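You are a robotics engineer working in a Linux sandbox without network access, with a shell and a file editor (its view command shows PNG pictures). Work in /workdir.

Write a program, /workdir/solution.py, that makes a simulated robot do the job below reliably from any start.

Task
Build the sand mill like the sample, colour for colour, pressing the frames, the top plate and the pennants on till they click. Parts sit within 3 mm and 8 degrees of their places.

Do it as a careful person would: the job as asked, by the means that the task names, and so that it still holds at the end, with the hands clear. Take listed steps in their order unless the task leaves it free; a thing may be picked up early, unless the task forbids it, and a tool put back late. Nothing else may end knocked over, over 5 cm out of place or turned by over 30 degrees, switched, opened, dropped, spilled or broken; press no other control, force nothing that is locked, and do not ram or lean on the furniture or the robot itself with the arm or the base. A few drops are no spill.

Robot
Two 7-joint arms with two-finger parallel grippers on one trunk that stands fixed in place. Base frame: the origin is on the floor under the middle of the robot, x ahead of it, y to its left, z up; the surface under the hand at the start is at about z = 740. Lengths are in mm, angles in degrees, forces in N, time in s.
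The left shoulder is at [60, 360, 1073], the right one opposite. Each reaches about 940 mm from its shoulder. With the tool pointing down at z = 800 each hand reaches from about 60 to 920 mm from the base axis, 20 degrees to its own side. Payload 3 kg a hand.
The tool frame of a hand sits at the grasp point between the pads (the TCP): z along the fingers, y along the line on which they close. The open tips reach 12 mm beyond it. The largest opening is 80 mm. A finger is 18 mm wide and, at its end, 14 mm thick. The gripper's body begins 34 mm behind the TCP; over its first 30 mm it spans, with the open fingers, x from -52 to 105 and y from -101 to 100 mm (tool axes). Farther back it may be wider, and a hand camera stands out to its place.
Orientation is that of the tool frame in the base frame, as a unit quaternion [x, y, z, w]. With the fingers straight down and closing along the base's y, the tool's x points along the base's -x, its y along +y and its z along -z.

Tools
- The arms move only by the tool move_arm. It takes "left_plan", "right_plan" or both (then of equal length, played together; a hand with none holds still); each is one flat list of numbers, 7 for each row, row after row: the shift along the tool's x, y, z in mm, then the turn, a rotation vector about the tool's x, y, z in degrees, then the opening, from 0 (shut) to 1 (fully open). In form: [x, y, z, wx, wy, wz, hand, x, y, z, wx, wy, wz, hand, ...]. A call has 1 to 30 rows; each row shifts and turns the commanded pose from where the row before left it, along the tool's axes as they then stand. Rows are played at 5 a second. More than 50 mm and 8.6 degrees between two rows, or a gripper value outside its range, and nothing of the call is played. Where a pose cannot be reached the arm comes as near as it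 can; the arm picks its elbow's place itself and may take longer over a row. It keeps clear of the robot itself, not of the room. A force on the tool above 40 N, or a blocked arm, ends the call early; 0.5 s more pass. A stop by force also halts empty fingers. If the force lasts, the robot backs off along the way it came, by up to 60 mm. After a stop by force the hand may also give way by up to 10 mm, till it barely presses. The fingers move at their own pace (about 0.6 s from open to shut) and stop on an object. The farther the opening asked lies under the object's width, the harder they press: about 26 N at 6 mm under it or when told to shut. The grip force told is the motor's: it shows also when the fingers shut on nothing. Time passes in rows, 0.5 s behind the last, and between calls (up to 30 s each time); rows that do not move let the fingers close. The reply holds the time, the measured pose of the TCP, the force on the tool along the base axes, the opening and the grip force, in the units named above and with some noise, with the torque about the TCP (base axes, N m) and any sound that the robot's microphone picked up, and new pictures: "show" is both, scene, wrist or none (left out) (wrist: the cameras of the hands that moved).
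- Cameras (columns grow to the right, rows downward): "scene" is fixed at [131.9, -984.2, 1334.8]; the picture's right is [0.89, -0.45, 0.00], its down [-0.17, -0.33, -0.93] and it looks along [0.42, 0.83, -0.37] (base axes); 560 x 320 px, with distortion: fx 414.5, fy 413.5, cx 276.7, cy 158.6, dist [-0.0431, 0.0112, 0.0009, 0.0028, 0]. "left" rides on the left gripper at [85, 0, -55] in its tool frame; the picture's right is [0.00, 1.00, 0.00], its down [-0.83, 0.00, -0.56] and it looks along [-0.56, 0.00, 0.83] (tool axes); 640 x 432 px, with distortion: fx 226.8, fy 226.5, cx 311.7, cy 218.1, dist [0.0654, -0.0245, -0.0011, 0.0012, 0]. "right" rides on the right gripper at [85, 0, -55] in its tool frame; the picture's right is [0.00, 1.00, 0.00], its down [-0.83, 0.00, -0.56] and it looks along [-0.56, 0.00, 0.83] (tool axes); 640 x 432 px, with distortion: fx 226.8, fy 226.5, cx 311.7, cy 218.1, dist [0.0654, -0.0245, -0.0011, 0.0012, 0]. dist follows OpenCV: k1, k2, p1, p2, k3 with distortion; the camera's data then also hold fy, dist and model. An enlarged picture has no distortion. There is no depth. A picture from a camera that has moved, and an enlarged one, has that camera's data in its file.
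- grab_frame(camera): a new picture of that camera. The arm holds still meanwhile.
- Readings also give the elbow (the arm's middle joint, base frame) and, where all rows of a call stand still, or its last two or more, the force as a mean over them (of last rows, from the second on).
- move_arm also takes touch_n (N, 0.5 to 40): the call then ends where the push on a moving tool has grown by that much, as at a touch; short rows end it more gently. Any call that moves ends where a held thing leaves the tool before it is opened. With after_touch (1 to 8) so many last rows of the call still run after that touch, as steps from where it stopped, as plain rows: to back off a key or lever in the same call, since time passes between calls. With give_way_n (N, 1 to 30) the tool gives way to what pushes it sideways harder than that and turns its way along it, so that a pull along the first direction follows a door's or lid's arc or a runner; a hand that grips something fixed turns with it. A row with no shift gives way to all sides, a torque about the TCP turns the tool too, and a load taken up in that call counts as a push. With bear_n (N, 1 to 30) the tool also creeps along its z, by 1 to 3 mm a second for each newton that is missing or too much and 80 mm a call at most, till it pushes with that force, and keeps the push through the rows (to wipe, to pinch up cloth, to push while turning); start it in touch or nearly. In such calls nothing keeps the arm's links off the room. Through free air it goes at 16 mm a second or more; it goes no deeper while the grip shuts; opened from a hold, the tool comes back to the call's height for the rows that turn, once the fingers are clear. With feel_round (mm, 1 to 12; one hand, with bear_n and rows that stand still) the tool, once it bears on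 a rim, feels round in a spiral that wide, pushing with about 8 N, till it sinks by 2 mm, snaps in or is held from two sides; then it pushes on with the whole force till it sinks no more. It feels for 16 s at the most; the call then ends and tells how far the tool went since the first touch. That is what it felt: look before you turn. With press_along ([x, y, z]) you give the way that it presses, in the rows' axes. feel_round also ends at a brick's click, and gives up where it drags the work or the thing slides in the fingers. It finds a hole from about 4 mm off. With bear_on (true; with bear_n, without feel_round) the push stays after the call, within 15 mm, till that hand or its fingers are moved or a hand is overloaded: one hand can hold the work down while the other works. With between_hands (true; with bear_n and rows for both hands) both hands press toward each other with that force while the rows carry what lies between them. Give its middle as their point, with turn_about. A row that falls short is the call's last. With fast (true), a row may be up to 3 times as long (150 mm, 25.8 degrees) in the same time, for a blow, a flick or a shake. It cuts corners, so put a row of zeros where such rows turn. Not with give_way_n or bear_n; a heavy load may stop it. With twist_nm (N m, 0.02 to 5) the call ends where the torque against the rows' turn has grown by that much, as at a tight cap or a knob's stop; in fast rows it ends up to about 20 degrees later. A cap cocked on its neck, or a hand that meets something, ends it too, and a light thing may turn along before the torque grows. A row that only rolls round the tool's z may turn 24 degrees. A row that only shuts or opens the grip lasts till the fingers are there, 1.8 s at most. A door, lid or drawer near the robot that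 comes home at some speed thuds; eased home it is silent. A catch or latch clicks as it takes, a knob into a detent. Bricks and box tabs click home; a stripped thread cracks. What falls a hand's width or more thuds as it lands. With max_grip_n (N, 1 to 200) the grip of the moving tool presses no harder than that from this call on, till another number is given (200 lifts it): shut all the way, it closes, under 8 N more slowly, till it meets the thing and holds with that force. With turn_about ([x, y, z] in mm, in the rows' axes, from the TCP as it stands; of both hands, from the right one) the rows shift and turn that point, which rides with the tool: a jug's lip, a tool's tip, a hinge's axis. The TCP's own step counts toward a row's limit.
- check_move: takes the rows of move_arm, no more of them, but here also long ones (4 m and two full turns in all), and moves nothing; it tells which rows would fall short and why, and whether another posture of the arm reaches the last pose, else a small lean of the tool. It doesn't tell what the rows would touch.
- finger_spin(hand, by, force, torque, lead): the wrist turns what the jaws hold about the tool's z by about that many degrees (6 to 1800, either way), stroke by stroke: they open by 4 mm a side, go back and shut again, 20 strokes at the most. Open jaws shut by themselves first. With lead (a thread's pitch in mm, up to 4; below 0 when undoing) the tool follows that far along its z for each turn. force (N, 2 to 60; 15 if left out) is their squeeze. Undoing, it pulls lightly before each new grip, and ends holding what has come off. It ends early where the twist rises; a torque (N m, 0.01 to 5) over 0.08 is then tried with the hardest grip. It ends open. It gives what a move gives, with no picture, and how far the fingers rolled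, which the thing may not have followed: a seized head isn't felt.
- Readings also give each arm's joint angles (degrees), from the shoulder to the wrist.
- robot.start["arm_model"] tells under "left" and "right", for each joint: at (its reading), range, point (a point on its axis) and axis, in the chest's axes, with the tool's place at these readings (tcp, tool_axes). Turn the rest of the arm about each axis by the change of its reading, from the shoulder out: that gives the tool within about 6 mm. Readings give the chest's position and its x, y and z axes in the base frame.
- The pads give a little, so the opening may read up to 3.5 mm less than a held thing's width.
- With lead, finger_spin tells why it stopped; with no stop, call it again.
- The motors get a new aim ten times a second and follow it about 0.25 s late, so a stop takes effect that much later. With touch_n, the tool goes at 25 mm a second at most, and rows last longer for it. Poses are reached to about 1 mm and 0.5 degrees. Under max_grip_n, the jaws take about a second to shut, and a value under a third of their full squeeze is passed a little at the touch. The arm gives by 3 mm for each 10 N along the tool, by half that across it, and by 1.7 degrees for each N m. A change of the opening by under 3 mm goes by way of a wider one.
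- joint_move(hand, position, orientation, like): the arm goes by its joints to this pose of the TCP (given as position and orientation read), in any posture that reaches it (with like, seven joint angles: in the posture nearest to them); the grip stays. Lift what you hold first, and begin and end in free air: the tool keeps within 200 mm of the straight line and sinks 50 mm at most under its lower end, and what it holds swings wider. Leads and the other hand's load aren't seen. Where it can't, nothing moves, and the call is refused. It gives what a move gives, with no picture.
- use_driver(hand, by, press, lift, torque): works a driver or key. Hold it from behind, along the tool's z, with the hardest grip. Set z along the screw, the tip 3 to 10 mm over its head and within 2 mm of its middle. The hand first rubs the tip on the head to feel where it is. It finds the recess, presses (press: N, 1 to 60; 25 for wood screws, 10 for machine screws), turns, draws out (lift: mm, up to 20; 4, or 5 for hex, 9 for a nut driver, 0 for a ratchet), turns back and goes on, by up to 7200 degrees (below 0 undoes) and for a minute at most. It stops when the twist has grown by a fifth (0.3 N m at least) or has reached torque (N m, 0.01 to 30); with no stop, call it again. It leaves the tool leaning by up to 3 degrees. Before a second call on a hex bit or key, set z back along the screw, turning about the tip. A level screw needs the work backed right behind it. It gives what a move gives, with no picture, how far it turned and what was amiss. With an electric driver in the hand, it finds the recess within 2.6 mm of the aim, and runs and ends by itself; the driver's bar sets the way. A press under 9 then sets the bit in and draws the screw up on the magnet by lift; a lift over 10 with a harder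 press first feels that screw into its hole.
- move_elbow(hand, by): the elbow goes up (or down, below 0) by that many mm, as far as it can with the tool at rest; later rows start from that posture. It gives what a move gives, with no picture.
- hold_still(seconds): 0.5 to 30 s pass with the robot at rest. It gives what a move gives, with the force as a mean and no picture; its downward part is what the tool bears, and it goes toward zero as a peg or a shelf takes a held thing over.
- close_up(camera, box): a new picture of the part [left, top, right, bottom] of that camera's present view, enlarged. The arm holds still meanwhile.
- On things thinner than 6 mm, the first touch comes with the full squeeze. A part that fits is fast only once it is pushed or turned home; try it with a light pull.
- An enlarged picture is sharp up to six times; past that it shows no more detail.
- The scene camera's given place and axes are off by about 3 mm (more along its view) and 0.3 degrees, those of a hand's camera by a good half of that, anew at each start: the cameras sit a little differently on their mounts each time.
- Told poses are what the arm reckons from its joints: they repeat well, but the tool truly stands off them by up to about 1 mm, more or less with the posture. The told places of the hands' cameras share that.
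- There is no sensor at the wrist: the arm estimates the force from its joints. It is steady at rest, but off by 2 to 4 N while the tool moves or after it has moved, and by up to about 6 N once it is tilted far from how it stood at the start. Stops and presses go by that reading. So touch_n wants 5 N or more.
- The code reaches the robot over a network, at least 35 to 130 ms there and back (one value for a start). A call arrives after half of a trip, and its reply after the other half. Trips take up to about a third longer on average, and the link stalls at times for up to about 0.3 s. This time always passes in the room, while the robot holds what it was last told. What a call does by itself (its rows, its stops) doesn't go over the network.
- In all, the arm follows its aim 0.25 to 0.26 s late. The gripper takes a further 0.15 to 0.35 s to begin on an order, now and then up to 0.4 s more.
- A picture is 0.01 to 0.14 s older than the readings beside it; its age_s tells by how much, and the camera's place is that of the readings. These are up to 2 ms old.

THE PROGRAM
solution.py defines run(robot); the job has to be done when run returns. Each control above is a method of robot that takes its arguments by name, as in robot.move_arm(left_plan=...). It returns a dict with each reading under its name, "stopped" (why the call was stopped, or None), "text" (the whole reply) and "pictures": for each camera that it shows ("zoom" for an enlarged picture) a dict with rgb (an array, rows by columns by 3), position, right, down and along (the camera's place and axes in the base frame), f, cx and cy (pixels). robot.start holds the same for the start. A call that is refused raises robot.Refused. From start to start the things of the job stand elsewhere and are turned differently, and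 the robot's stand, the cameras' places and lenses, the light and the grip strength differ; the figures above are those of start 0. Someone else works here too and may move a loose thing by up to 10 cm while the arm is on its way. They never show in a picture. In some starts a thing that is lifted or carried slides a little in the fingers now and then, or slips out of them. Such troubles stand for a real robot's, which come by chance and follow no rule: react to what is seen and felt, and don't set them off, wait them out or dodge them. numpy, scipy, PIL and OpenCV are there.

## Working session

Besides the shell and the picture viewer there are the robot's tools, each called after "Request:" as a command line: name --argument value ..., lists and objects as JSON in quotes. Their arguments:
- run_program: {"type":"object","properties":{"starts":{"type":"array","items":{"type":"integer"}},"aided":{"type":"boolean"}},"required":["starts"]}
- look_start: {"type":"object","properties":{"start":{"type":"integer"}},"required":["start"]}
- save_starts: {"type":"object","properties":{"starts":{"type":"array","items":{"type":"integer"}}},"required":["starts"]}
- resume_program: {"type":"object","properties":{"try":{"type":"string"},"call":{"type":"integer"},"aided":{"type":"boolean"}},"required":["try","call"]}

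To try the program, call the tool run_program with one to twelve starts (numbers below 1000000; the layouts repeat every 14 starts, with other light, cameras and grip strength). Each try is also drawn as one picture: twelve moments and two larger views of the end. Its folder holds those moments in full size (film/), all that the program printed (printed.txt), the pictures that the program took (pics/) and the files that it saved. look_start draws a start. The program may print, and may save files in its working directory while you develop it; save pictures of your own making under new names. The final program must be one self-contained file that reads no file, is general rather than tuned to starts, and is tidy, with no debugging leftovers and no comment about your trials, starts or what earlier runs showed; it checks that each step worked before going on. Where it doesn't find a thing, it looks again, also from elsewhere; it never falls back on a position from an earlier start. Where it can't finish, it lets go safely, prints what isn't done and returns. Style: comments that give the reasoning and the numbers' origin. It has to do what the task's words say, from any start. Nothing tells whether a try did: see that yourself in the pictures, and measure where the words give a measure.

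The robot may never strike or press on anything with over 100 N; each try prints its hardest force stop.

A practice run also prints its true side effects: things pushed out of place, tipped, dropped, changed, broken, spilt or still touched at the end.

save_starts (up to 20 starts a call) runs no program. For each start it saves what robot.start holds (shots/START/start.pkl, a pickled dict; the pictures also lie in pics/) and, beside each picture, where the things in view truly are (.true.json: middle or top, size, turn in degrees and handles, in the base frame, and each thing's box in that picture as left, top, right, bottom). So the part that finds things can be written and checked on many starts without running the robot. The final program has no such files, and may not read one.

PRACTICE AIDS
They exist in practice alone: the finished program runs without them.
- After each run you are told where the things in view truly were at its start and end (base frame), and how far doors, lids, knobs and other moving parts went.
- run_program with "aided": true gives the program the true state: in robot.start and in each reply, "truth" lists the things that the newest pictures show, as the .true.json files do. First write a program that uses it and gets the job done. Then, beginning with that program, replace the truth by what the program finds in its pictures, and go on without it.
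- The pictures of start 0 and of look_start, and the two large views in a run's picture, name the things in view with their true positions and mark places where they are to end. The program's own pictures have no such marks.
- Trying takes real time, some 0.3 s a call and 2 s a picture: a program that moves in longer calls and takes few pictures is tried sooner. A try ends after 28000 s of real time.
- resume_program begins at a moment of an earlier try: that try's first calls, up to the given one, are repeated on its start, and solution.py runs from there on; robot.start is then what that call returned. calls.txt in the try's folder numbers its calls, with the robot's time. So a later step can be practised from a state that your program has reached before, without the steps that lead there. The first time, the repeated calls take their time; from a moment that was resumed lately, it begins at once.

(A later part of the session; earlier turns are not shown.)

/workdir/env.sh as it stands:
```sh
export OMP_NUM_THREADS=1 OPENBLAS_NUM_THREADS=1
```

```bash
cd /workdir && sed -n 1,330p src/h_job.py
```

```text
# ----------------------------------------------------------------------------------------------
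# Building
# ----------------------------------------------------------------------------------------------

Move = collections.namedtuple('Move', 'cost arm pick put held width slide seats')
# Where to try a part round its seat, in steps of the least play.  Along the camera's view, x, errors are larger.
SEAT_OFFSETS = sorted(1.2 * np.mgrid[-3:4, -2:3, :1].reshape(3, -1).T, key=lambda v: norm(v * (0.7, 1, 1)))[:15]
EASY = 8                             # the cost of a pose with a lean of some 50 degrees and tight margins


def by_rim(kind, width):
    """Whether a grip of this width has one finger inside the part."""
    return width < 10 and kind in (PAN, PAIL, HOPPER, SIEVE)


def least_cost(kind, all_picks):
    return min((cost + grasps_of(kind).dislikes).min() for _, cost, _ in all_picks)


def hover_over(tool, relief, width, shape, T):
    """A pose clear of the part in pose T, from which the fingers slide straight on to their places:
    from above, or along their own length where the part overhangs them."""
    closing, points = tool[:3, 1], apply(inv(tool) @ T, shape.points)
    rise = unit(Z - closing * closing[2])
    if any(touched(points - h * rise @ tool[:3, :3], width + 2 * TIGHT_PLAY, 0) for h in range(12, 50, 4)):
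        rise = -tool[:3, 2]
    height = np.clip(relief.depth(tool[None], finger_points(0, width), 3)[0], 35, 80)
    return shift(min(height / rise[2], 80) * rise) @ tool


def free_spots(relief, radius, near, shun):
    """A few places on the board, well apart, with the most room for a part of this radius and for fingers."""
    grid = np.mgrid[tuple(slice(low + 15, high - 15, 6) for low, high in BOARD.T)].reshape(2, -1).T
    room = cv2.distanceTransform(np.uint8(relief.tops < 1), cv2.DIST_L2, 5)[relief.cell(grid)]
    inset = np.abs(grid[:, None] - BOARD).min(axis=(1, 2))
    merit = (np.minimum(room - radius, 35) + 2 * np.minimum(np.minimum(room, inset) - radius, 0)
             - 0.03 * norm(grid - near[:2]) - 0.2 * np.maximum(grid[:, 1] + 30, 0))
    for point in shun:
        merit -= np.maximum(170 - norm(grid - point[:2]), 0)
    chosen = []
    for k in np.argsort(-merit):
        if len(chosen) < 4 and merit[k] > merit.max() - 60 and all(norm(grid[k] - c) > 70 for c in chosen):
            chosen.append(grid[k])
    return chosen


def resting_poses(kind, spots, tilt):
    """The part, tilted by this angle and turned every way, touching the board at each spot."""
    tips = [turn(Y, tilt)]
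    if tilt % 180 and kind.axis is None:
        tips = [turn(axis, s * tilt) for axis in (X, Y) for s in SIDES[len(kind.likes) - 1:]]
    yaws = [0] if kind.axis is Z and not tilt % 180 else range(0, 360 if tilt else 360 // len(kind.likes), 30)
    poses = []
    for spot, yaw, tip in itertools.product(spots, yaws, tips):
        T = turn(Z, yaw) @ tip @ shift(-kind.shape.centre)
        poses.append(shift(*spot, -apply(T, kind.shape.hull)[:, 2].min()) @ T)
    return poses


class Builder(Bench):
    """Chooses and makes the moves that build the mill."""

    def __init__(self, robot):
        super().__init__(robot)
        self.failed = []                             # poses of the tool in which a move went wrong

    # Choosing a move

    def doubt(self, tools):
        """A cost on poses like those that went wrong: small after one time, which may have been chance."""
        return 4 * sum((norm((tools - T)[..., :3, 3]) < 12) & (np.abs(tools - T)[..., :3, :3].max(axis=(-2, -1)) < 0.3)
                       for T in self.failed) ** 2

    def picks_of(self, part, relief, way=Grasps.picks):
        return [way(grasps_of(part.kind), relief, arm, part.kind, part.pose) for arm in self.arms]

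    def pick_cost(self, part, relief):
        return least_cost(part.kind, self.picks_of(part, relief))

    def moves_to(self, part, all_picks, relief, goals, later, seats):
        """Ways to take the part to one of the goals; `later` is the cost still to come after each."""
        moves, grasps = [], grasps_of(part.kind)
        for arm, (picks, pick_cost, slides) in zip(self.arms, all_picks):
            pick_cost = pick_cost + grasps.dislikes * (1 + seats) + 0.7 * (arm is not self.arm) + self.doubt(picks)
            useful = cheapest(pick_cost.min(axis=0) + grasps.tilt_costs(part.kind, goals), 400 if seats else 40)
            if not useful:
                continue
            puts, put_cost = grasps.only(useful).costs(relief, arm, part.kind, goals)
            put_cost += np.reshape(later, (-1, 1, 1)) + self.doubt(puts)
            puts, put_cost = puts.reshape(-1, len(useful), 4, 4), put_cost.reshape(-1, len(useful))
            for n, k in enumerate(useful):
                for i, j in itertools.product(cheapest(pick_cost[:, k], 5), cheapest(put_cost[:, n], 5)):
                    cost = pick_cost[i, k] + put_cost[j, n] + norm(turn_between(picks[i, k], puts[j, n])) / 300
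                    moves.append(Move(cost, arm, picks[i, k], puts[j, n], inv(grasps.tools[k]), grasps.widths[k],
                                      slides[i, k], seats))
        return moves

    def onward_costs(self, kind, relief, poses, goals):
        """For each pose that a part might be in, the cost of the best move from there to a goal."""
        best, grasps = np.full(len(poses), np.inf), grasps_of(kind)
        grasps = grasps.only(cheapest(grasps.tilt_costs(kind, poses) + grasps.tilt_costs(kind, goals)
                                      + grasps.dislikes, 300 if len(goals) == 1 else 60) or [0])
        for arm in self.arms:
            cost = grasps.costs(relief, arm, kind, goals)[1].min(axis=(0, 1)) + 2 * grasps.dislikes
            useful = cheapest(cost + grasps.tilt_costs(kind, poses), 30)
            if useful:
                picks = grasps.only(useful).costs(relief, arm, kind, poses)[1]
                best = np.minimum(best, (picks + cost[useful]).min(axis=(1, 2)))
        return best

    def relief_for(self, part, seated=(), gone=()):
        """What stands in the way of handling the part, once other parts are on the mill or gone."""
        things = {p: (p.kind.shape, p.place) for p in seated}
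        if part.base.done:
            things[part.base] = part.base.thing
        return Relief(self.things(part, *things, *gone) + [things[p] for p in things if p is not part.base],
                      [things[p] for p in things if p is part.base])

    def ahead_of(self, part):
        return [p for p in self.parts[:self.parts.index(part)] if not p.done]

    def ways_to_rest(self, part, spots):
        """Sets of poses in which to leave a part at the spots, each pose with the cost still to come.

        Upright is best.  The hand can tip a part by little more than a right angle, so one that lies
        upside down is first laid on its side, or, failing even that, just taken to where there is room.
        """
        kind, relief = part.kind, self.relief_for(part, self.ahead_of(part))
        upright = resting_poses(kind, spots, 0)
        later = np.minimum(self.onward_costs(kind, relief, upright, [part.place]), 30)
        yield upright, later + 5
        askew = resting_poses(kind, spots, 12)
        yield askew, np.full(len(askew), 20)
        better = upright
        for tilt, *others in filter(None, (kind.sides, kind.sides and (180, 168))):
            poses = resting_poses(kind, spots, tilt)
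            later = np.minimum.reduce([self.onward_costs(kind, relief, poses, [part.place]),
                                       self.onward_costs(kind, relief, poses, better) + 8, [60] * len(poses)])
            yield poses + [raised(T, 5) for T in poses], np.r_[later + 6, later + 11]
            for other in others:
                tipping = resting_poses(kind, spots, other)
                yield tipping, np.repeat(later + 11, len(tipping) // len(poses))
            better = poses

    def places_aside(self, part, near, shun=()):
        """Those ways to rest in which the part is wholly on the board and clear of other things."""
        shape, relief = part.kind.shape, Relief(self.things(part))
        for poses, later in self.ways_to_rest(part, free_spots(relief, shape.radius, near, shun)):
            poses = np.array(poses)
            clear = ((relief.depth(poses, shape.points[::5], 2) < 2)
                     & [floor_z(apply(T, shape.hull)).min() == 0 for T in poses])
            if clear.any():
                yield poses[clear], later[clear]

    def move_aside(self, part, rivals=(), shun=()):
        """The best move to a free spot, or one of the rival moves if that is better."""
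        relief, moves = Relief(self.things(part)), list(rivals)
        for way in (Grasps.picks, Grasps.skewed_picks):
            picks = self.picks_of(part, relief, way)
            fair = least_cost(part.kind, picks) + 2 * EASY
            for goals, later in self.places_aside(part, part.pose[:3, 3], shun) if fair < np.inf else ():
                moves += self.moves_to(part, picks, relief, goals, later, False)
                move = self.first_possible(part, [m for m in moves if m.cost < fair])
                if move:
                    return move
                moves = [m for m in moves if m.cost >= fair]
            move, moves = self.first_possible(part, moves), []
            if move:
                return move
        return None

    def soon_shut_in(self, part):
        """Loose parts that will never again be in easy reach once this part is on the tower."""
        for other in self.loose():
            ahead = self.ahead_of(other)
            if part in ahead and other.shifts < 2 and norm(other.pose[:2, 3] - (TOWER_X, 0)) < 220:
                later = np.inf
                for count in range(len(ahead), ahead.index(part), -1):
                    if later > EASY and (count == len(ahead) or ahead[count].kind.clicks):
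                        later = min(later, self.pick_cost(other, self.relief_for(other, ahead[:count])))
                if later > EASY and self.pick_cost(other, Relief(self.things(*self.loose()))) + 3 < later:
                    yield other

    def in_the_way(self, part, seats):
        """Loose parts whose going would make this one much easier to handle; the most telling first."""
        places = [part.pose, part.place][:1 + seats]
        near = [p for p in self.loose() if p is not part and min(norm((p.pose - T)[:2, 3]) for T in places) < 200]

        def cost_without(*others):
            relief = self.relief_for(part, gone=others)
            return (min(80, self.pick_cost(part, relief))
                    + (seats and min(80, self.onward_costs(part.kind, relief, [part.place], [part.place])[0])))

        now = cost_without()
        least = cost_without(*near) if now > EASY else now
        if least > now - EASY:
            return []
        for other in sorted(near, key=lambda p: -norm((p.pose - part.pose)[:2, 3])):
            if cost_without(*set(near) - {other}) < least + (now - least) / 4:
                near.remove(other)
        return near

    def clearing_move(self, part, seats):
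        for other in self.in_the_way(part, seats):
            move = other.shifts < 2 and self.move_aside(other, shun=[part.pose[:3, 3], other.pose[:3, 3]])
            if move:
                return other, move
        return None

    def next_move(self, part):
        """The move that best serves to get this part on the mill, and the part that is to make it."""
        for other in self.soon_shut_in(part) if part.kind.clicks else ():
            mover, move = self.clearing_move(other, False) or (other, self.move_aside(other))
            if move:
                return mover, move
        relief = self.relief_for(part)
        moves = self.moves_to(part, self.picks_of(part, relief), relief, [part.place], [0], True)
        mover, move = part, self.first_possible(part, [m for m in moves if m.cost < 10 + 10 * part.shifts])
        if not move:
            mover, move = self.clearing_move(part, True) or (part, None)
        if not move and np.isfinite(self.onward_costs(part.kind, relief, [part.place], [part.place])[0]):
            move = self.move_aside(part, moves)
        if not move:
            raise Trouble('no grasp is within reach')
        return mover, move

    def first_possible(self, part, moves):
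        """The cheapest move that has free ways and that the robot says it can make."""
        relief, without, refused = Relief(self.things()), Relief(self.things(part)), []

        def was_refused(arm, T):
            return any(arm is other and norm(T[:3, 3] - P[:3, 3]) < 12 and norm(turn_between(T, P)) < 12
                       for other, P in refused)

        for move in sorted(moves, key=first):
            arm = move.arm
            if len(refused) > 25:
                break
            if was_refused(arm, move.pick) or was_refused(arm, move.put):
                continue
            self.use(arm)
            span = move.width + 2 * abs(move.slide)
            hover = hover_over(move.pick, relief, span, *part.thing)
            away = hover_over(move.put, relief, move.width, part.kind.shape, move.put @ move.held)
            load = room_for(part.kind, move.held)
            close_by = np.array(between(move.pick, hover, 15, 8) + between(move.put, away, 15, 8))
            if without.depth(close_by, arm.body, 0, PLATE_Z - 6).max() > 0:
                continue
            there = relief.route(arm, arm.tool, hover, span + 2 * ROOMY_PLAY)
            onward = there and without.route(arm, hover, without.above(move.put, load), move.width, load)
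            if not onward:
                refused.append((arm, move.put if there else move.pick))
                continue
            short = arm.short_at(there + [move.pick] + onward + [move.put])
            if short is None:
                return move
            refused.append((arm, move.put if short > len(there) else move.pick))
        return None

    # Carrying it out

    def holding(self):
        return self.load is not None and self.arm.gap > 0.5

    def pick_up(self, part, move):
        arm, kind, planned = self.arm, part.kind, part.pose
        relief, grasp = Relief(self.things(part)), inv(planned) @ move.pick
        span = move.width + 2 * abs(move.slide)
        play = TIGHT_PLAY if by_rim(kind, move.width) else relief.play(move.pick, span)
        arm.opening = min(WIDEST, span + 2 * play)
        lift = (hover_over(move.pick, Relief(self.things()), span, *part.thing) - move.pick)[:3, 3]
        self.travel(shift(lift) @ move.pick)
        self.measure(part)
        if part.pose is None or not close_to(kind, part.pose, planned, 7, 7):
            raise Trouble('it has moved')
        tool = alike(kind, part.pose, planned) @ grasp
        tips = apply(tool, finger_points(move.width, arm.opening))
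        tool = raised(tool, np.clip((floor_z(tips) + 0.8 - tips[:, 2]).max(), 0, 3))
        arm.go(shift(lift) @ tool)
        arm.go(shift(0.1 * lift) @ tool, step=10, touch_n=10)
        arm.go(tool)
        short = (inv(arm.tool) @ tool)[:3, 3] * (1, 0, 1)        # sideways, the fingers will centre the part
        self.load, self.held, part.pose = part, shift(short) @ move.held, None
        for gap in (*np.arange(span - 8, move.width, -12), 0):
            arm.open_to(gap)
        if not self.holding() or abs(arm.gap - move.width) > 4:
            self.let_go(lift)
            raise Trouble('the fingers missed it')
        arm.go(raised(tool, 10), shift(lift) @ tool, step=12)        # first off any peg that it stands on
        self.measure_held()

    def let_go(self, lift=None):
        """Opens the fingers and draws them away; the part is taken to stay where it is."""
        arm, part, width = self.arm, self.load, self.arm.gap
        play = 2.5 if by_rim(part.kind, width) or not self.holding() else Relief(self.things()).play(arm.tool, width)
        part.pose, self.load = arm.tool @ self.held, None
        part.last_seen = part.pose[:3, 3]
        arm.open_to(width + 2 * play)
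        arm.go(shift(lift) @ arm.tool if lift is not None
               else hover_over(arm.tool, Relief(self.things()), width, *part.thing), step=15)

    def times_heard(self, sound):
        return sum(arm.heard.count(sound) for arm in self.arms)

    def joints_open(self):
        """How many of the joints that were pressed are open now, by the sounds of their shutting and opening."""
        return sum(p.pressed for p in self.parts) - self.times_heard('snap') + self.times_heard('pop')

    def feel_down(self, kind, target):
        """Takes the held part down into its seat, but not so far that it clicks; says whether it got in."""
        arm, inside = self.arm, kind.inside
        arm.go(raised(target, kind.entry + 7), step=15, touch_n=10)
        while True:
            aside, above = (arm.tool - target)[:2, 3], (arm.tool - target)[2, 3]
            if arm.lag > (1.3 if above < inside else 2) or above < (inside if kind.clicks else -4):
                return above < inside
            # The arm stops up to 1 mm beside its aim; that is made up for as long as the part has play.
            free = (1, 1) if above > kind.entry + 1 else (kind is WHEEL, 0)
            arm.nudge(*(-0.7 * aside * free), -np.clip(above / 6, 1 if kind.clicks else 1.2, 2.5))

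    def lower(self, part, target):
        """Says whether the part got into its seat.  One that slides down in the fingers on the way
        seems to stop short, and may even click home; if it were lifted then, the mill would come too."""
        snaps = self.times_heard('snap')
        try:
            inside = self.feel_down(part.kind, target)
            self.arm.go(self.arm.tool)               # eases off the push
        except Touch:
```

```bash
cd /workdir && sed -n 330,600p src/h_job.py
```

```text
        except Touch:
            if self.times_heard('snap') == snaps or not part.kind.clicks:
                raise
            inside = True
        part.pressed = part.kind.clicks and self.times_heard('snap') > snaps
        return inside or part.pressed

    def seat(self, part, move):
        """A part that catches on a rim is lifted and tried a little aside; dragging it would pop joints."""
        arm, kind, target = self.arm, part.kind, move.put
        for offset in SEAT_OFFSETS:
            self.travel(target)
            if not self.measure_held():
                raise Trouble('it cannot be made out in the fingers')
            base_seen = self.measure_base(part.base)
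            place = alike(kind, part.place, move.put @ self.held)
            target = place @ inv(self.held)
            if kind is WHEEL:                        # share the room between the walls with the fingers
                tips = apply(target, finger_points(arm.gap)) - place[:3, 3]
                along = [-DISC_X, DISC_X, *tips[tips[:, 2] < FRAME_HEIGHT - AXLE_Z] @ place[:3, 0]]
                target = shift(-np.clip((min(along) + max(along)) / 2, -1.7, 1.7) * place[:3, 0]) @ target
            hand = np.vstack([arm.body, finger_points(arm.gap + 1)])
            if self.relief_for(part).depth(raised(target, 3)[None], hand, 0)[0] > 0 and (
                    norm(turn_between(target, move.put)) > 5 or norm((target - move.put)[:3, 3]) > 5):
                raise Trouble('it has slipped too far in the fingers')
            if self.lower(part, shift(apply(turn(Z, heading(target[:3, 0])), offset)) @ target):
                part.done = True
                self.let_go()
                part.pose = part.place if kind.axis is None else place
                # The seats leave under 3 mm of play, and let nothing but a pennant turn by much.
                return self.check(part, 4, 5 if kind is PENNANT else 7)
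            arm.go(raised(target, kind.entry + 15), step=10)
            if not base_seen:
                raise Trouble(f'the {part.base} under it cannot be made out')
        raise Trouble('it would not go into its seat')

    def check(self, part, distance, degrees):
        """Looks whether a part sits in its place within these bounds."""
        kind, others = part.kind, self.things(part)
        view = self.arm.look_at(*part.thing, 10)
        T = fit_seated(view, kind, part.colours, part.pose, others)
        score = support(view, kind.shape, part.colours, T, others)
        if score is not None and not (score > LIKELY and close_to(kind, T, part.place, distance, degrees)):
            part.done, part.pose = False, T if score > LIKELY else None
            raise Trouble('it does not sit right')

    def reach(self, options):
        """Takes an empty hand to the cheapest of these (cost, arm, pose, opening) that it can get to."""
        relief = Relief(self.things())
        for _, arm, tool, opening in (options[k] for k in cheapest([o[0] for o in options], 30)):
            self.use(arm)
            route = relief.route(arm, arm.tool, tool, opening)
            if route and arm.short_at(route) is None:
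                arm.opening = opening
                arm.follow(route)
                return tool
        raise Trouble('it is out of reach for pressing')

    def bear_down(self, centred):
        """Creeps down till something clicks; says whether it did.

        A click takes about 4 N.  The push ends at 12 N, or at 7.5 N where it levers on the joints below.
        """
        snaps, lowest = self.times_heard('snap'), self.arm.tool[2, 3] - 9
        while self.arm.lag < (6 if centred else 3.7) and self.arm.tool[2, 3] > lowest:
            self.arm.nudge(0, 0, -0.7)
            if self.times_heard('snap') > snaps:
                return True
        return False

    def press(self, part):
        """Presses on a part with the fingertips.  Were it gripped, its jump at the click could jerk the
        joints below open."""
        presses, relief, options = presses_of(part.kind), self.relief_for(part), []
        for arm in self.arms:
            tools, cost = (a[0] for a in presses.costs(relief, arm, part.kind, [part.pose]))
            options += [(cost[i, k] + presses.dislikes[k] + norm(turn_between(arm.tool, tools[i, k])) / 100
                         + (arm is not self.arm), arm, raised(tools[i, k], 30), presses.widths[k])
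                        for i, k in np.ndindex(cost.shape)]
        hover = self.reach(options)
        self.arm.go(raised(hover, -20), step=15, touch_n=10)
        self.arm.go(raised(hover, -25))
        part.pressed |= self.bear_down(part.kind is not PENNANT) or self.joints_open() < 0
        self.arm.go(hover, step=15)

    def press_from_front(self, part):
        """Presses on a part that is built over: a frame gripped by its walls, the plate on its ends."""
        relief, options = Relief(self.things()), []
        points = [(0, -25, 28)] if part.kind is PLATE else [(0, -22, 15), (0, -22, 41)]
        for arm, point, side, lean in itertools.product(self.arms, points, SIDES, (60, 71)):
            tool = part.pose @ hand_pose(point, 90 * side, lean * side)
            if relief.depth(tool[None], arm.body, 0)[0] < 0:
                before = shift(0, -45, 0) @ tool
                options.append((relief.costs(arm, before[None], 70)[0], arm, before, WIDEST))
        before = self.reach(options)
        arm, tool = self.arm, shift(0, 45, 0) @ before
        arm.go(tool, step=10, touch_n=10)
        if part.kind is FRAME:
            arm.open_to(0)
        self.bear_down(False)
        arm.go(arm.tool)
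        arm.open_to(WIDEST)
        arm.go(tool, before, step=10)

    def shut_joints(self):
        """A joint that has popped open clicks again only under a push on its own part, so all are tried."""
        for part in self.parts:
            if part.pressed and self.joints_open() > 0:
                self.attempt(part, self.press if part is self.top() or part.kind is PENNANT
                             else self.press_from_front)

    def set_down(self, part, put, held):
        self.travel(put)
        self.measure_held()
        tool = put @ held @ inv(alike(part.kind, self.held, held))
        hand = np.vstack([self.arm.body, finger_points(self.arm.gap + 2 * TIGHT_PLAY)])
        relief = Relief(self.things())
        if relief.depth(tool[None], hand, 0)[0] > 8:  # it has slipped, and the hand cannot make up for that
            tool = put
        points = np.vstack([hand, apply(self.held, part.kind.shape.hull)])
        tool = raised(tool, min(40, relief.depth(tool[None], points, 0)[0] + 0.5))
        with contextlib.suppress(Touch):             # on a free spot, that is the board
            self.arm.go(raised(tool, 6), step=15, touch_n=10)
            self.arm.go(tool, step=3)
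        self.let_go()
        part.shifts += 1
        self.measure(part)

    def carry_out(self, part, move):
        self.failed.append(move.pick)                # till it has worked
        self.pick_up(part, move)
        self.failed[-1] = move.put
        if move.seats:
            self.seat(part, move)
        else:
            self.set_down(part, move.put, move.held)
        self.failed.pop()

    def recover(self):
        """Lifts the hand clear and empties it, on a free spot if it still holds something."""
        arm, part, relief = self.arm, self.load, Relief(self.things())
        arm.wait(1)
        arm.play([T for T in (raised(arm.tool, height) for height in (10, 20, 30))
                  if relief.depth(T[None], arm.body, 0, PLATE_Z - 6)[0] < 10] or [arm.tool])
        if self.holding():
            grasp = Grasps([(inv(self.held), arm.gap, 0)])
            for goals, later in self.places_aside(part, arm.tool[:3, 3]):
                puts, cost = grasp.costs(relief, arm, part.kind, goals)
                for k in cheapest((cost + later[:, None, None]).ravel(), 3):
                    if self.holding():
                        with contextlib.suppress(Trouble):
                            return self.set_down(part, puts.reshape(-1, 4, 4)[k], self.held)
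        if self.load:
            part.last_seen, self.load = arm.tool[:3, 3], None
            arm.open_to(arm.gap + 10)

    # The whole job

    def attempt(self, part, step):
        """Does one step with a part; if it goes wrong, leaves the hand empty and clear."""
        try:
            step(part)
            return True
        except Trouble as trouble:
            print(f'{part}: {trouble}')
            part.troubles[str(trouble)] += 1
            with contextlib.suppress(Trouble):
                self.recover()
            return False

    def advance(self, part):
        if part.pose is None:
            self.search(part)
        if not part.done and close_to(part.kind, part.pose, part.place, 2.5, 5):   # it has fallen into place
            part.done, part.pose = True, part.place if part.kind.axis is None else part.pose
        if not part.done:
            self.carry_out(*self.next_move(part))
        elif not part.finished:
            self.press(part)
            if not part.pressed:
                raise Trouble('it did not click')

    def inspect(self):
        """Looks whether the parts that lie open on the mill have stayed there.  Says whether all have."""
        built_on = [p.base for p in self.parts if p.done and p.kind.clicks]
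        lying = [p for p in self.parts
                 if p.done and not p.pressed and not (p.kind in (PAN, WHEEL) and p.base in built_on)]
        with contextlib.suppress(Trouble):
            self.go_to_lookout(BEFORE_MILL)
            for part in lying:
                with contextlib.suppress(Trouble):
                    self.check(part, 6, 12)          # from so far off, only a knock shows
        return all(p.done for p in lying)

    def next_part(self):
        return next((p for p in self.parts if p.base.done and not p.finished and not p.given_up), None)

    def build(self):
        self.find_foot()
        self.survey()
        for part in self.parts:
            if part.pose is None:
                self.attempt(part, self.search)
        pops = 0
        for _ in range(150):
            part = self.next_part()
            if part is None and self.inspect():
                break
            if part and not self.attempt(part, self.advance):
                self.look_round(part)
                self.inspect()
            while pops < min(20, self.times_heard('pop')):
                pops = self.times_heard('pop')
                self.shut_joints()
        self.use(None)

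    def left_undone(self):
        return ([f'the {p} is not {"pressed home" if p.done else "in its place"}' for p in self.parts if not p.finished]
                + ['a joint of the tower has popped open'] * (self.joints_open() > 0))


def run(robot):
    builder = Builder(robot)
    try:
        builder.build()
    except (Trouble, robot.Refused) as trouble:
        print('Stopped:', trouble)
        if builder.arm:
            with contextlib.suppress(Trouble, robot.Refused):
                builder.recover()
    undone = builder.left_undone()
    print('Not done: ' + '; '.join(undone) if undone else 'The sand mill is built.')
```

```bash
cd /workdir && . ./env.sh && awk '/\[6[6-9][0-9]s|\[[7-9][0-9][0-9]s|\[1[0-9][0-9][0-9]s/' runs/040_start120/log.txt | grep -v "identify.* 0\.[0-3][0-9] " | grep -v "measure red pen" | cut -c1-210 | head -120
```

```text
[666s c466 p99]   lower True off [-0.1 -0.3  0. ] F [-2.1  3.1  0.2] calls 23
[668s c469 p100]   check orange wheel [ 0.3 -0.5  0.4] [-0.   0.3 -0.2] s0.97
[668s c470 p100] MOVE white top plate seat left cost 5.5 w48 s0 [-111.  -85.   13.] yaw-0 pitch0 roll0 -> [-46.   1. 193.] yaw-0 pitch0 roll0
[677s c473 p101]   measure white top plate None  
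[677s c473 p101] !! white top plate: it has moved
[689s c479 p103]   identify [  1. -76.  15.] 35 -> white top plate 0.85 [-24.3 -70.   -0.1] y-1.0 t0.0  0.9s
[689s c480 p104]   identify [-24. -70.   9.] 12 -> white top plate 0.92 [-24.6 -69.9  -0.2] y-0.9 t0.0  0.9s
[698s c486 p108]   measure green sieve [137.7 -32.1   0.4] y-61.8 t0.0 moved[ 1.1 -0.4 -0.1] s0.72 
[701s c488 p109]   check purple pail [2.1 0.8 0.5] [-0.6  0.6  0. ] s0.74
[701s c489 p110]   check orange wheel [ 1.2 -0.5  0.4] [0.  0.1 0. ] s0.90
[701s c490 p110] MOVE white top plate seat left cost 56.1 w6 s0 [-68. -75.  23.] yaw-84 pitch-5 roll0 -> [-65.   1. 203.] yaw-90 pitch-0 roll0
[720s c495 p111]   measure white top plate [-24.5 -69.8  -0. ] y-0.9 t0.0 moved[0.1 0.1 0.2] s0.83 
[727s c501 p112]   held d [-35.4  -6.1  25. ] [  2.7 -44.2   7. ] gap 4.4 s0.16 
[731s c503 p113]   held d [-2.5  0.3 -0.4] [-0.1 -3.2  3.2] gap 4.7 s0.37 
[731s c504 p114]   base green frame [-21.5   0.4 128. ] y-0.1 t0.0 d [-0.1 -0.3  0. ] s0.79 
[742s c514 p114]   lower True off [0.3 1.4 2.5] F [-2.2  1.4  0.1] calls 10
[743s c515 p114]   heard thud
[744s c517 p115]   CHECK FAILED white top plate
[744s c517 p115] !! white top plate: it does not sit right
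[756s c523 p116]   identify [31. 68. 15.] 35 -> white top plate 0.42 [52.3 47.3 75.3] y-81.5 t136.6  2.6s
[756s c524 p117]   identify [53. 41. 69.] 12 -> white top plate 0.42 [57.8 35.9 53.5] y118.5 t92.2  2.9s
[756s c524 p117]   identify [-138. -171.   15.] 35 -> white top plate 0.60 [-101.7 -174.    46.5] y179.5 t96.7  2.3s
[756s c525 p118]   identify [-102. -183.   45.] 12 -> white top plate 0.45 [-109.4 -183.8   42.1] y6.4 t83.2  2.0s
[756s c525 p118]   identify [ -58. -171.   15.] 35 -> white top plate 0.63 [ -80.4 -175.9   60.4] y-2.8 t96.8  2.6s
[756s c526 p119]   identify [ -80. -185.   59.] 12 -> white top plate 0.46 [ -91.5 -172.3   29.5] y-2.6 t96.8  2.0s
[756s c526 p119]   identify [  73. -171.   15.] 35 -> white top plate 0.67 [  79.6 -172.    21.9] y179.3 t96.8  2.4s
[756s c527 p120]   identify [  80. -181.   21.] 12 -> white top plate 0.44 [  84.1 -196.3   24.6] y176.4 t152.3  2.2s
[777s c529 p121]   identify [-50.  67.  15.] 35 -> white top plate 0.78 [-36.8  80.8  47.9] y-145.0 t135.3  3.8s
[777s c530 p122]   identify [-37.  74.  42.] 12 -> white top plate 0.64 [-59.5  78.3  46.5] y-86.8 t134.8  3.0s
[777s c530 p122]   identify [-285. -168.   15.] 35 -> white top plate 0.45 [-300.5 -156.7   29.7] y83.3 t102.0  2.5s
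[777s c531 p123]   identify [-309. -155.   28.] 12 -> white top plate 0.51 [-327.4 -153.9   26.3] y94.8 t116.0  1.8s
[777s c531 p123]   identify [-208. -170.   15.] 35 -> white top plate 0.63 [-208.6 -172.5   42.4] y-175.5 t95.6  2.1s
[777s c532 p124]   identify [-209. -181.   42.] 12 -> white top plate 0.48 [-216.4 -200.5   46.1] y-123.5 t104.3  2.0s
[777s c532 p124]   identify [-287. -104.   15.] 35 -> white top plate 0.43 [-321.1  -85.9   35.7] y4.0 t120.3  1.9s
[777s c533 p125]   identify [-321.  -94.   31.] 12 -> white top plate 0.53 [-329.3 -100.9   42. ] y65.2 t71.3  1.7s
[777s c533 p125]   identify [ -81. -145.   15.] 35 -> white top plate 0.58 [-112.5 -130.    41. ] y174.4 t78.1  2.1s
[777s c534 p126]   identify [-112. -121.   43.] 12 -> white top plate 0.41 [-105.2 -128.5   25.4] y-1.5 t83.4  1.8s
[804s c536 p127]   identify [  78. -170.   15.] 35 -> white top plate 0.55 [  64.3 -173.2   55.1] y-2.4 t95.5  2.1s
[804s c537 p128]   identify [ 226. -170.   15.] 35 -> white top plate 0.69 [ 243.6 -174.3   62.2] y-177.6 t95.8  3.7s
[804s c538 p129]   identify [ 244. -183.   61.] 12 -> white top plate 0.50 [ 251.9 -198.8   73.4] y179.8 t124.2  2.3s
[804s c538 p129]   identify [ 305. -170.   15.] 35 -> white top plate 0.63 [ 325.2 -192.2  -12. ] y-0.4 t0.0  0.6s
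[804s c539 p130]   identify [ 94. 105.  15.] 35 -> white top plate 0.61 [68.  91.7 37.5] y-154.9 t135.6  2.2s
[804s c540 p131]   identify [68. 85. 31.] 12 -> white top plate 0.49 [63.2 96.4 29.2] y0.8 t135.2  2.1s
[825s c542 p132]   check purple pail [1.9 0.8 0.5] [-0.3  0.5  0. ] s0.72
[825s c543 p133]   check orange wheel [ 1.3 -0.4  0.5] [0.  0.3 0.4] s0.89
[835s c549 p137]   identify [-38.  64.  15.] 35 -> white top plate 0.70 [-11.8  65.6   3.5] y6.2 t1.6  0.8s
[835s c550 p138]   identify [-12.  66.  12.] 12 -> white top plate 0.78 [-15.9  64.6   8.2] y7.2 t0.2  0.7s
[835s c551 p138] MOVE white top plate ASIDE left cost 38.6 w6 s10 [-60.  59.  31.] yaw82 pitch-4 roll-15 -> [-225.   67.   27.] yaw59 pitch10 roll6
[847s c553 p139]   measure white top plate [-16.9  64.2   8.7] y6.8 t0.5 moved[-1.  -0.4  0.4] s0.73 
[856s c560 p139] !! white top plate: the fingers missed it
[862s c565 p141]   measure white top plate None  
[862s c566 p142]   identify [39. 68. 15.] 35 -> white top plate 0.44 [66.2 50.5 43.3] y30.8 t118.8  2.3s
[862s c567 p143]   identify [-134. -171.   15.] 35 -> white top plate 0.48 [ -99.7 -170.2   20.9] y-179.8 t96.8  1.8s
[862s c568 p144]   identify [-100. -179.   20.] 12 -> white top plate 0.47 [ -86.8 -171.6   31.9] y-3.2 t96.9  1.9s
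[862s c568 p144]   identify [ -56. -171.   15.] 35 -> white top plate 0.57 [ -62.3 -173.7   47.2] y-11.1 t96.9  2.0s
[862s c569 p145]   identify [ -62. -183.   46.] 12 -> white top plate 0.47 [ -77.1 -196.    33.2] y2.9 t25.5  1.9s
[862s c569 p145]   identify [  -7. -171.   15.] 35 -> white top plate 0.56 [   6.  -169.8   12.5] y-0.3 t96.8  2.7s
[862s c570 p146]   identify [   6. -179.   11.] 12 -> white top plate 0.55 [   6.7 -194.3   17.5] y177.9 t163.0  1.6s
[862s c570 p146]   identify [ 111. -171.   15.] 35 -> white top plate 0.67 [ 110.4 -174.8   51.7] y-1.2 t96.6  1.8s
[862s c571 p147]   identify [ 110. -184.   51.] 12 -> white top plate 0.46 [ 106.  -194.5   12.5] y3.2 t26.5  1.5s
[886s c574 p149]   identify [-46.  70.  15.] 35 -> white top plate 0.64 [-51.1  82.1  46.6] y-142.6 t135.4  1.8s
[886s c575 p150]   identify [-51.  76.  40.] 12 -> white top plate 0.46 [-71.4  46.1  79.4] y-121.6 t135.0  1.8s
[886s c575 p150]   identify [-285. -168.   15.] 35 -> white top plate 0.47 [-319.  -133.5   44.6] y119.8 t114.5  2.0s
[886s c576 p151]   identify [-311. -134.   41.] 12 -> white top plate 0.53 [-318.1 -137.6   45.4] y124.7 t114.5  2.0s
[886s c576 p151]   identify [-249. -170.   15.] 35 -> white top plate 0.59 [-218.9 -172.    38.1] y-3.6 t95.3  1.9s
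[886s c577 p152]   identify [-219. -181.   37.] 12 -> white top plate 0.52 [-215.4 -196.1   40.7] y178.7 t167.8  1.5s
[886s c577 p152]   identify [ -82. -143.   15.] 35 -> white top plate 0.51 [ -50.2 -132.5   50.8] y-0.2 t78.1  1.7s
[886s c578 p153]   identify [ -50. -124.   53.] 12 -> white top plate 0.40 [ -56.7 -131.5   36.9] y176.0 t83.1  1.7s
[886s c578 p153]   identify [-206. -170.   15.] 35 -> white top plate 0.61 [-212.  -170.1   17.4] y-0.9 t95.3  1.8s
[886s c579 p154]   identify [-212. -179.   17.] 12 -> white top plate 0.46 [-211.4 -193.5   12.6] y0.2 t174.4  1.7s
[908s c581 p155]   identify [  74. -170.   15.] 35 -> white top plate 0.67 [ 109.5 -175.    76. ] y-3.9 t95.3  1.8s
[908s c582 p156]   identify [ 229. -170.   15.] 35 -> white top plate 0.71 [ 250.8 -174.    48.6] y179.6 t92.1  1.8s
[908s c583 p157]   identify [ 251. -183.   48.] 12 -> white top plate 0.50 [ 252.  -194.9   12.4] y179.9 t140.5  1.5s
[908s c583 p157]   identify [ 93. 103.  15.] 35 -> white top plate 0.44 [54.  80.3 45.8] y9.6 t140.1  1.9s
[908s c584 p158]   identify [54. 74. 39.] 12 -> white top plate 0.76 [ 9.3 78.7 45.7] y-91.4 t134.8  1.9s
[908s c584 p158]   identify [ 324. -172.   15.] 35 -> white top plate 0.72 [ 321.5 -192.1   -4.3] y-0.8 t7.3  0.4s
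[908s c585 p159]   identify [ 321. -193.    5.] 12 -> white top plate 0.49 [ 312.3 -193.9   16. ] y178.6 t166.8  1.5s
[924s c587 p160]   check purple pail [1.7 1.  0.5] [-0.5  0.5  0. ] s0.75
[924s c588 p161]   check orange wheel [ 1.2 -0.5  0.8] [0.  0.2 0.4] s0.88
[933s c594 p165]   identify [-30.  63.  15.] 35 -> white top plate 0.69 [ 1.1 65.1  3.1] y4.5 t1.6  0.7s
[933s c595 p166]   identify [ 1. 65. 12.] 12 -> white top plate 0.68 [-3.7 62.4  8.9] y4.9 t0.2  0.9s
[933s c596 p166] MOVE white top plate ASIDE left cost 49.9 w6 s16 [-49.  59.  31.] yaw78 pitch-8 roll-29 -> [-164.  -43.   27.] yaw29 pitch-10 roll-6
[946s c598 p167]   measure white top plate [-4.4 64.6  8.7] y5.3 t0.4 moved[-0.7  2.3 -0.2] s0.81 
[957s c606 p167] !! white top plate: the fingers missed it
[963s c611 p169]   identify [-7. 75. 34.] 15 -> white top plate 0.76 [12.8 67.6  9. ] y4.8 t19.5  0.5s
[963s c611 p169]   measure white top plate None  
[963s c613 p171]   identify [72. 75. 23.] 12 -> white top plate 0.56 [66.8 76.1 48.1] y-127.1 t136.1  2.5s
[963s c613 p171]   identify [-131. -172.   15.] 35 -> white top plate 0.55 [ -83.9 -173.4   38.3] y-6.2 t96.9  1.9s
[963s c614 p172]   identify [ -84. -182.   37.] 12 -> white top plate 0.48 [ -80.3 -173.3   38.9] y-5.1 t97.0  1.6s
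[963s c614 p172]   identify [ -56. -171.   15.] 35 -> white top plate 0.47 [ -77.  -172.2   28. ] y-0.4 t96.9  1.9s
[963s c615 p173]   identify [ -77. -181.   27.] 12 -> white top plate 0.46 [ -82.7 -172.4   31.7] y-3.1 t97.0  2.0s
[963s c615 p173]   identify [  -5. -171.   15.] 35 -> white top plate 0.56 [   9.3 -174.1   40.8] y-175.0 t96.7  2.6s
[963s c616 p174]   identify [   9. -183.   40.] 12 -> white top plate 0.55 [   1.8 -197.3   35.9] y177.9 t162.1  1.9s
[963s c616 p174]   identify [ 126. -173.   15.] 35 -> white top plate 0.63 [ 118.  -173.3   32.5] y-178.5 t96.6  2.7s
[963s c617 p175]   identify [ 118. -182.   31.] 12 -> white top plate 0.51 [ 103.5 -197.5   35.6] y173.1 t135.3  1.7s
[988s c620 p177]   identify [-284. -168.   15.] 35 -> white top plate 0.44 [-300.6 -155.4   29.8] y83.8 t103.4  2.8s
[988s c621 p178]   identify [-309. -154.   28.] 12 -> white top plate 0.54 [-325.5 -157.2   31.2] y98.4 t115.8  1.8s
[988s c621 p178]   identify [-238. -170.   15.] 35 -> white top plate 0.58 [-213.2 -169.8   20.6] y-1.3 t95.5  1.9s
[988s c622 p179]   identify [-213. -179.   20.] 12 -> white top plate 0.61 [-209.8 -195.    33.9] y174.6 t136.5  2.7s
[988s c622 p179]   identify [-147. -171.   15.] 35 -> white top plate 0.61 [-127.6 -171.7   35.9] y-177.7 t95.5  2.0s
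[988s c623 p180]   identify [-128. -181.   35.] 12 -> white top plate 0.42 [-131.7 -194.1   21.4] y177.9 t161.8  1.7s
[988s c623 p180]   identify [-290. -107.   15.] 35 -> white top plate 0.44 [-328.3  -90.1   49.3] y-147.9 t109.0  3.0s
[988s c624 p181]   identify [-328.  -99.   46.] 12 -> white top plate 0.55 [-337.2  -96.9   65. ] y-5.7 t111.3  2.0s
[988s c624 p181]   identify [ -82. -144.   15.] 35 -> white top plate 0.63 [-106.6 -129.8   39.2] y175.1 t76.5  1.9s
[1016s c627 p183]   identify [43. 72. 15.] 35 -> white top plate 0.65 [61.2 64.7 58.4] y-137.5 t134.7  2.3s
[1016s c628 p184]   identify [61. 58. 52.] 12 -> white top plate 0.61 [46.7 84.1 40.5] y-158.1 t134.9  2.0s
[1016s c629 p185]   identify [ 141. -180.   38.] 12 -> white top plate 0.51 [ 142.8 -195.4   39.7] y179.2 t172.1  1.6s
[1016s c629 p185]   identify [ 265. -170.   15.] 35 -> white top plate 0.68 [ 242.9 -172.1   46.3] y-178.8 t95.3  1.9s
[1016s c630 p186]   identify [ 243. -181.   45.] 12 -> white top plate 0.45 [ 251.4 -194.7   12.2] y179.8 t140.7  1.6s
[1016s c630 p186]   identify [ 298. -171.   15.] 35 -> white top plate 0.65 [ 317.3 -192.8   -1.9] y-1.4 t12.0  0.5s
[1016s c631 p187]   identify [ 315. -193.    7.] 12 -> white top plate 0.50 [ 311.4 -193.5   15.7] y178.6 t166.9  2.9s
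[1033s c633 p188]   check purple pail [2.1 1.2 0.6] [-0.4  0.4 -0. ] s0.75
[1033s c634 p189]   check orange wheel [ 1.4 -0.6  0.6] [0.  0.3 0.4] s0.88
[1043s c640 p193]   identify [-7. 67. 15.] 35 -> white top plate 0.67 [-66.3  66.6 100.2] y-166.5 t121.8  3.4s
[1043s c641 p194]   identify [-66.  59.  95.] 12 -> white top plate 0.69 [-102.8   50.7  121.5] y-165.5 t121.2  2.3s
[1043s c641 p194]   identify [-117. -154.   15.] 35 -> white top plate 0.63 [ -76.1 -163.6   16.2] y-1.1 t114.1  2.0s
[1043s c642 p195]   identify [ -76. -155.   13.] 12 -> white top plate 0.53 [ -56.3 -165.9   14.8] y1.7 t117.7  2.4s
[1043s c642 p195]   identify [ -11. -155.   15.] 35 -> white top plate 0.78 [  29.7 -164.1   18.9] y0.3 t117.0  2.1s
[1043s c643 p196]   identify [  30. -156.   15.] 12 -> white top plate 0.67 [  -6.3 -148.8   29.1] y-178.4 t62.2  1.8s
[1043s c643 p196]   identify [ 111. -122.   15.] 35 -> white top plate 0.51 [  33.4 -107.9   25.3] y-0.1 t71.8  2.1s
```

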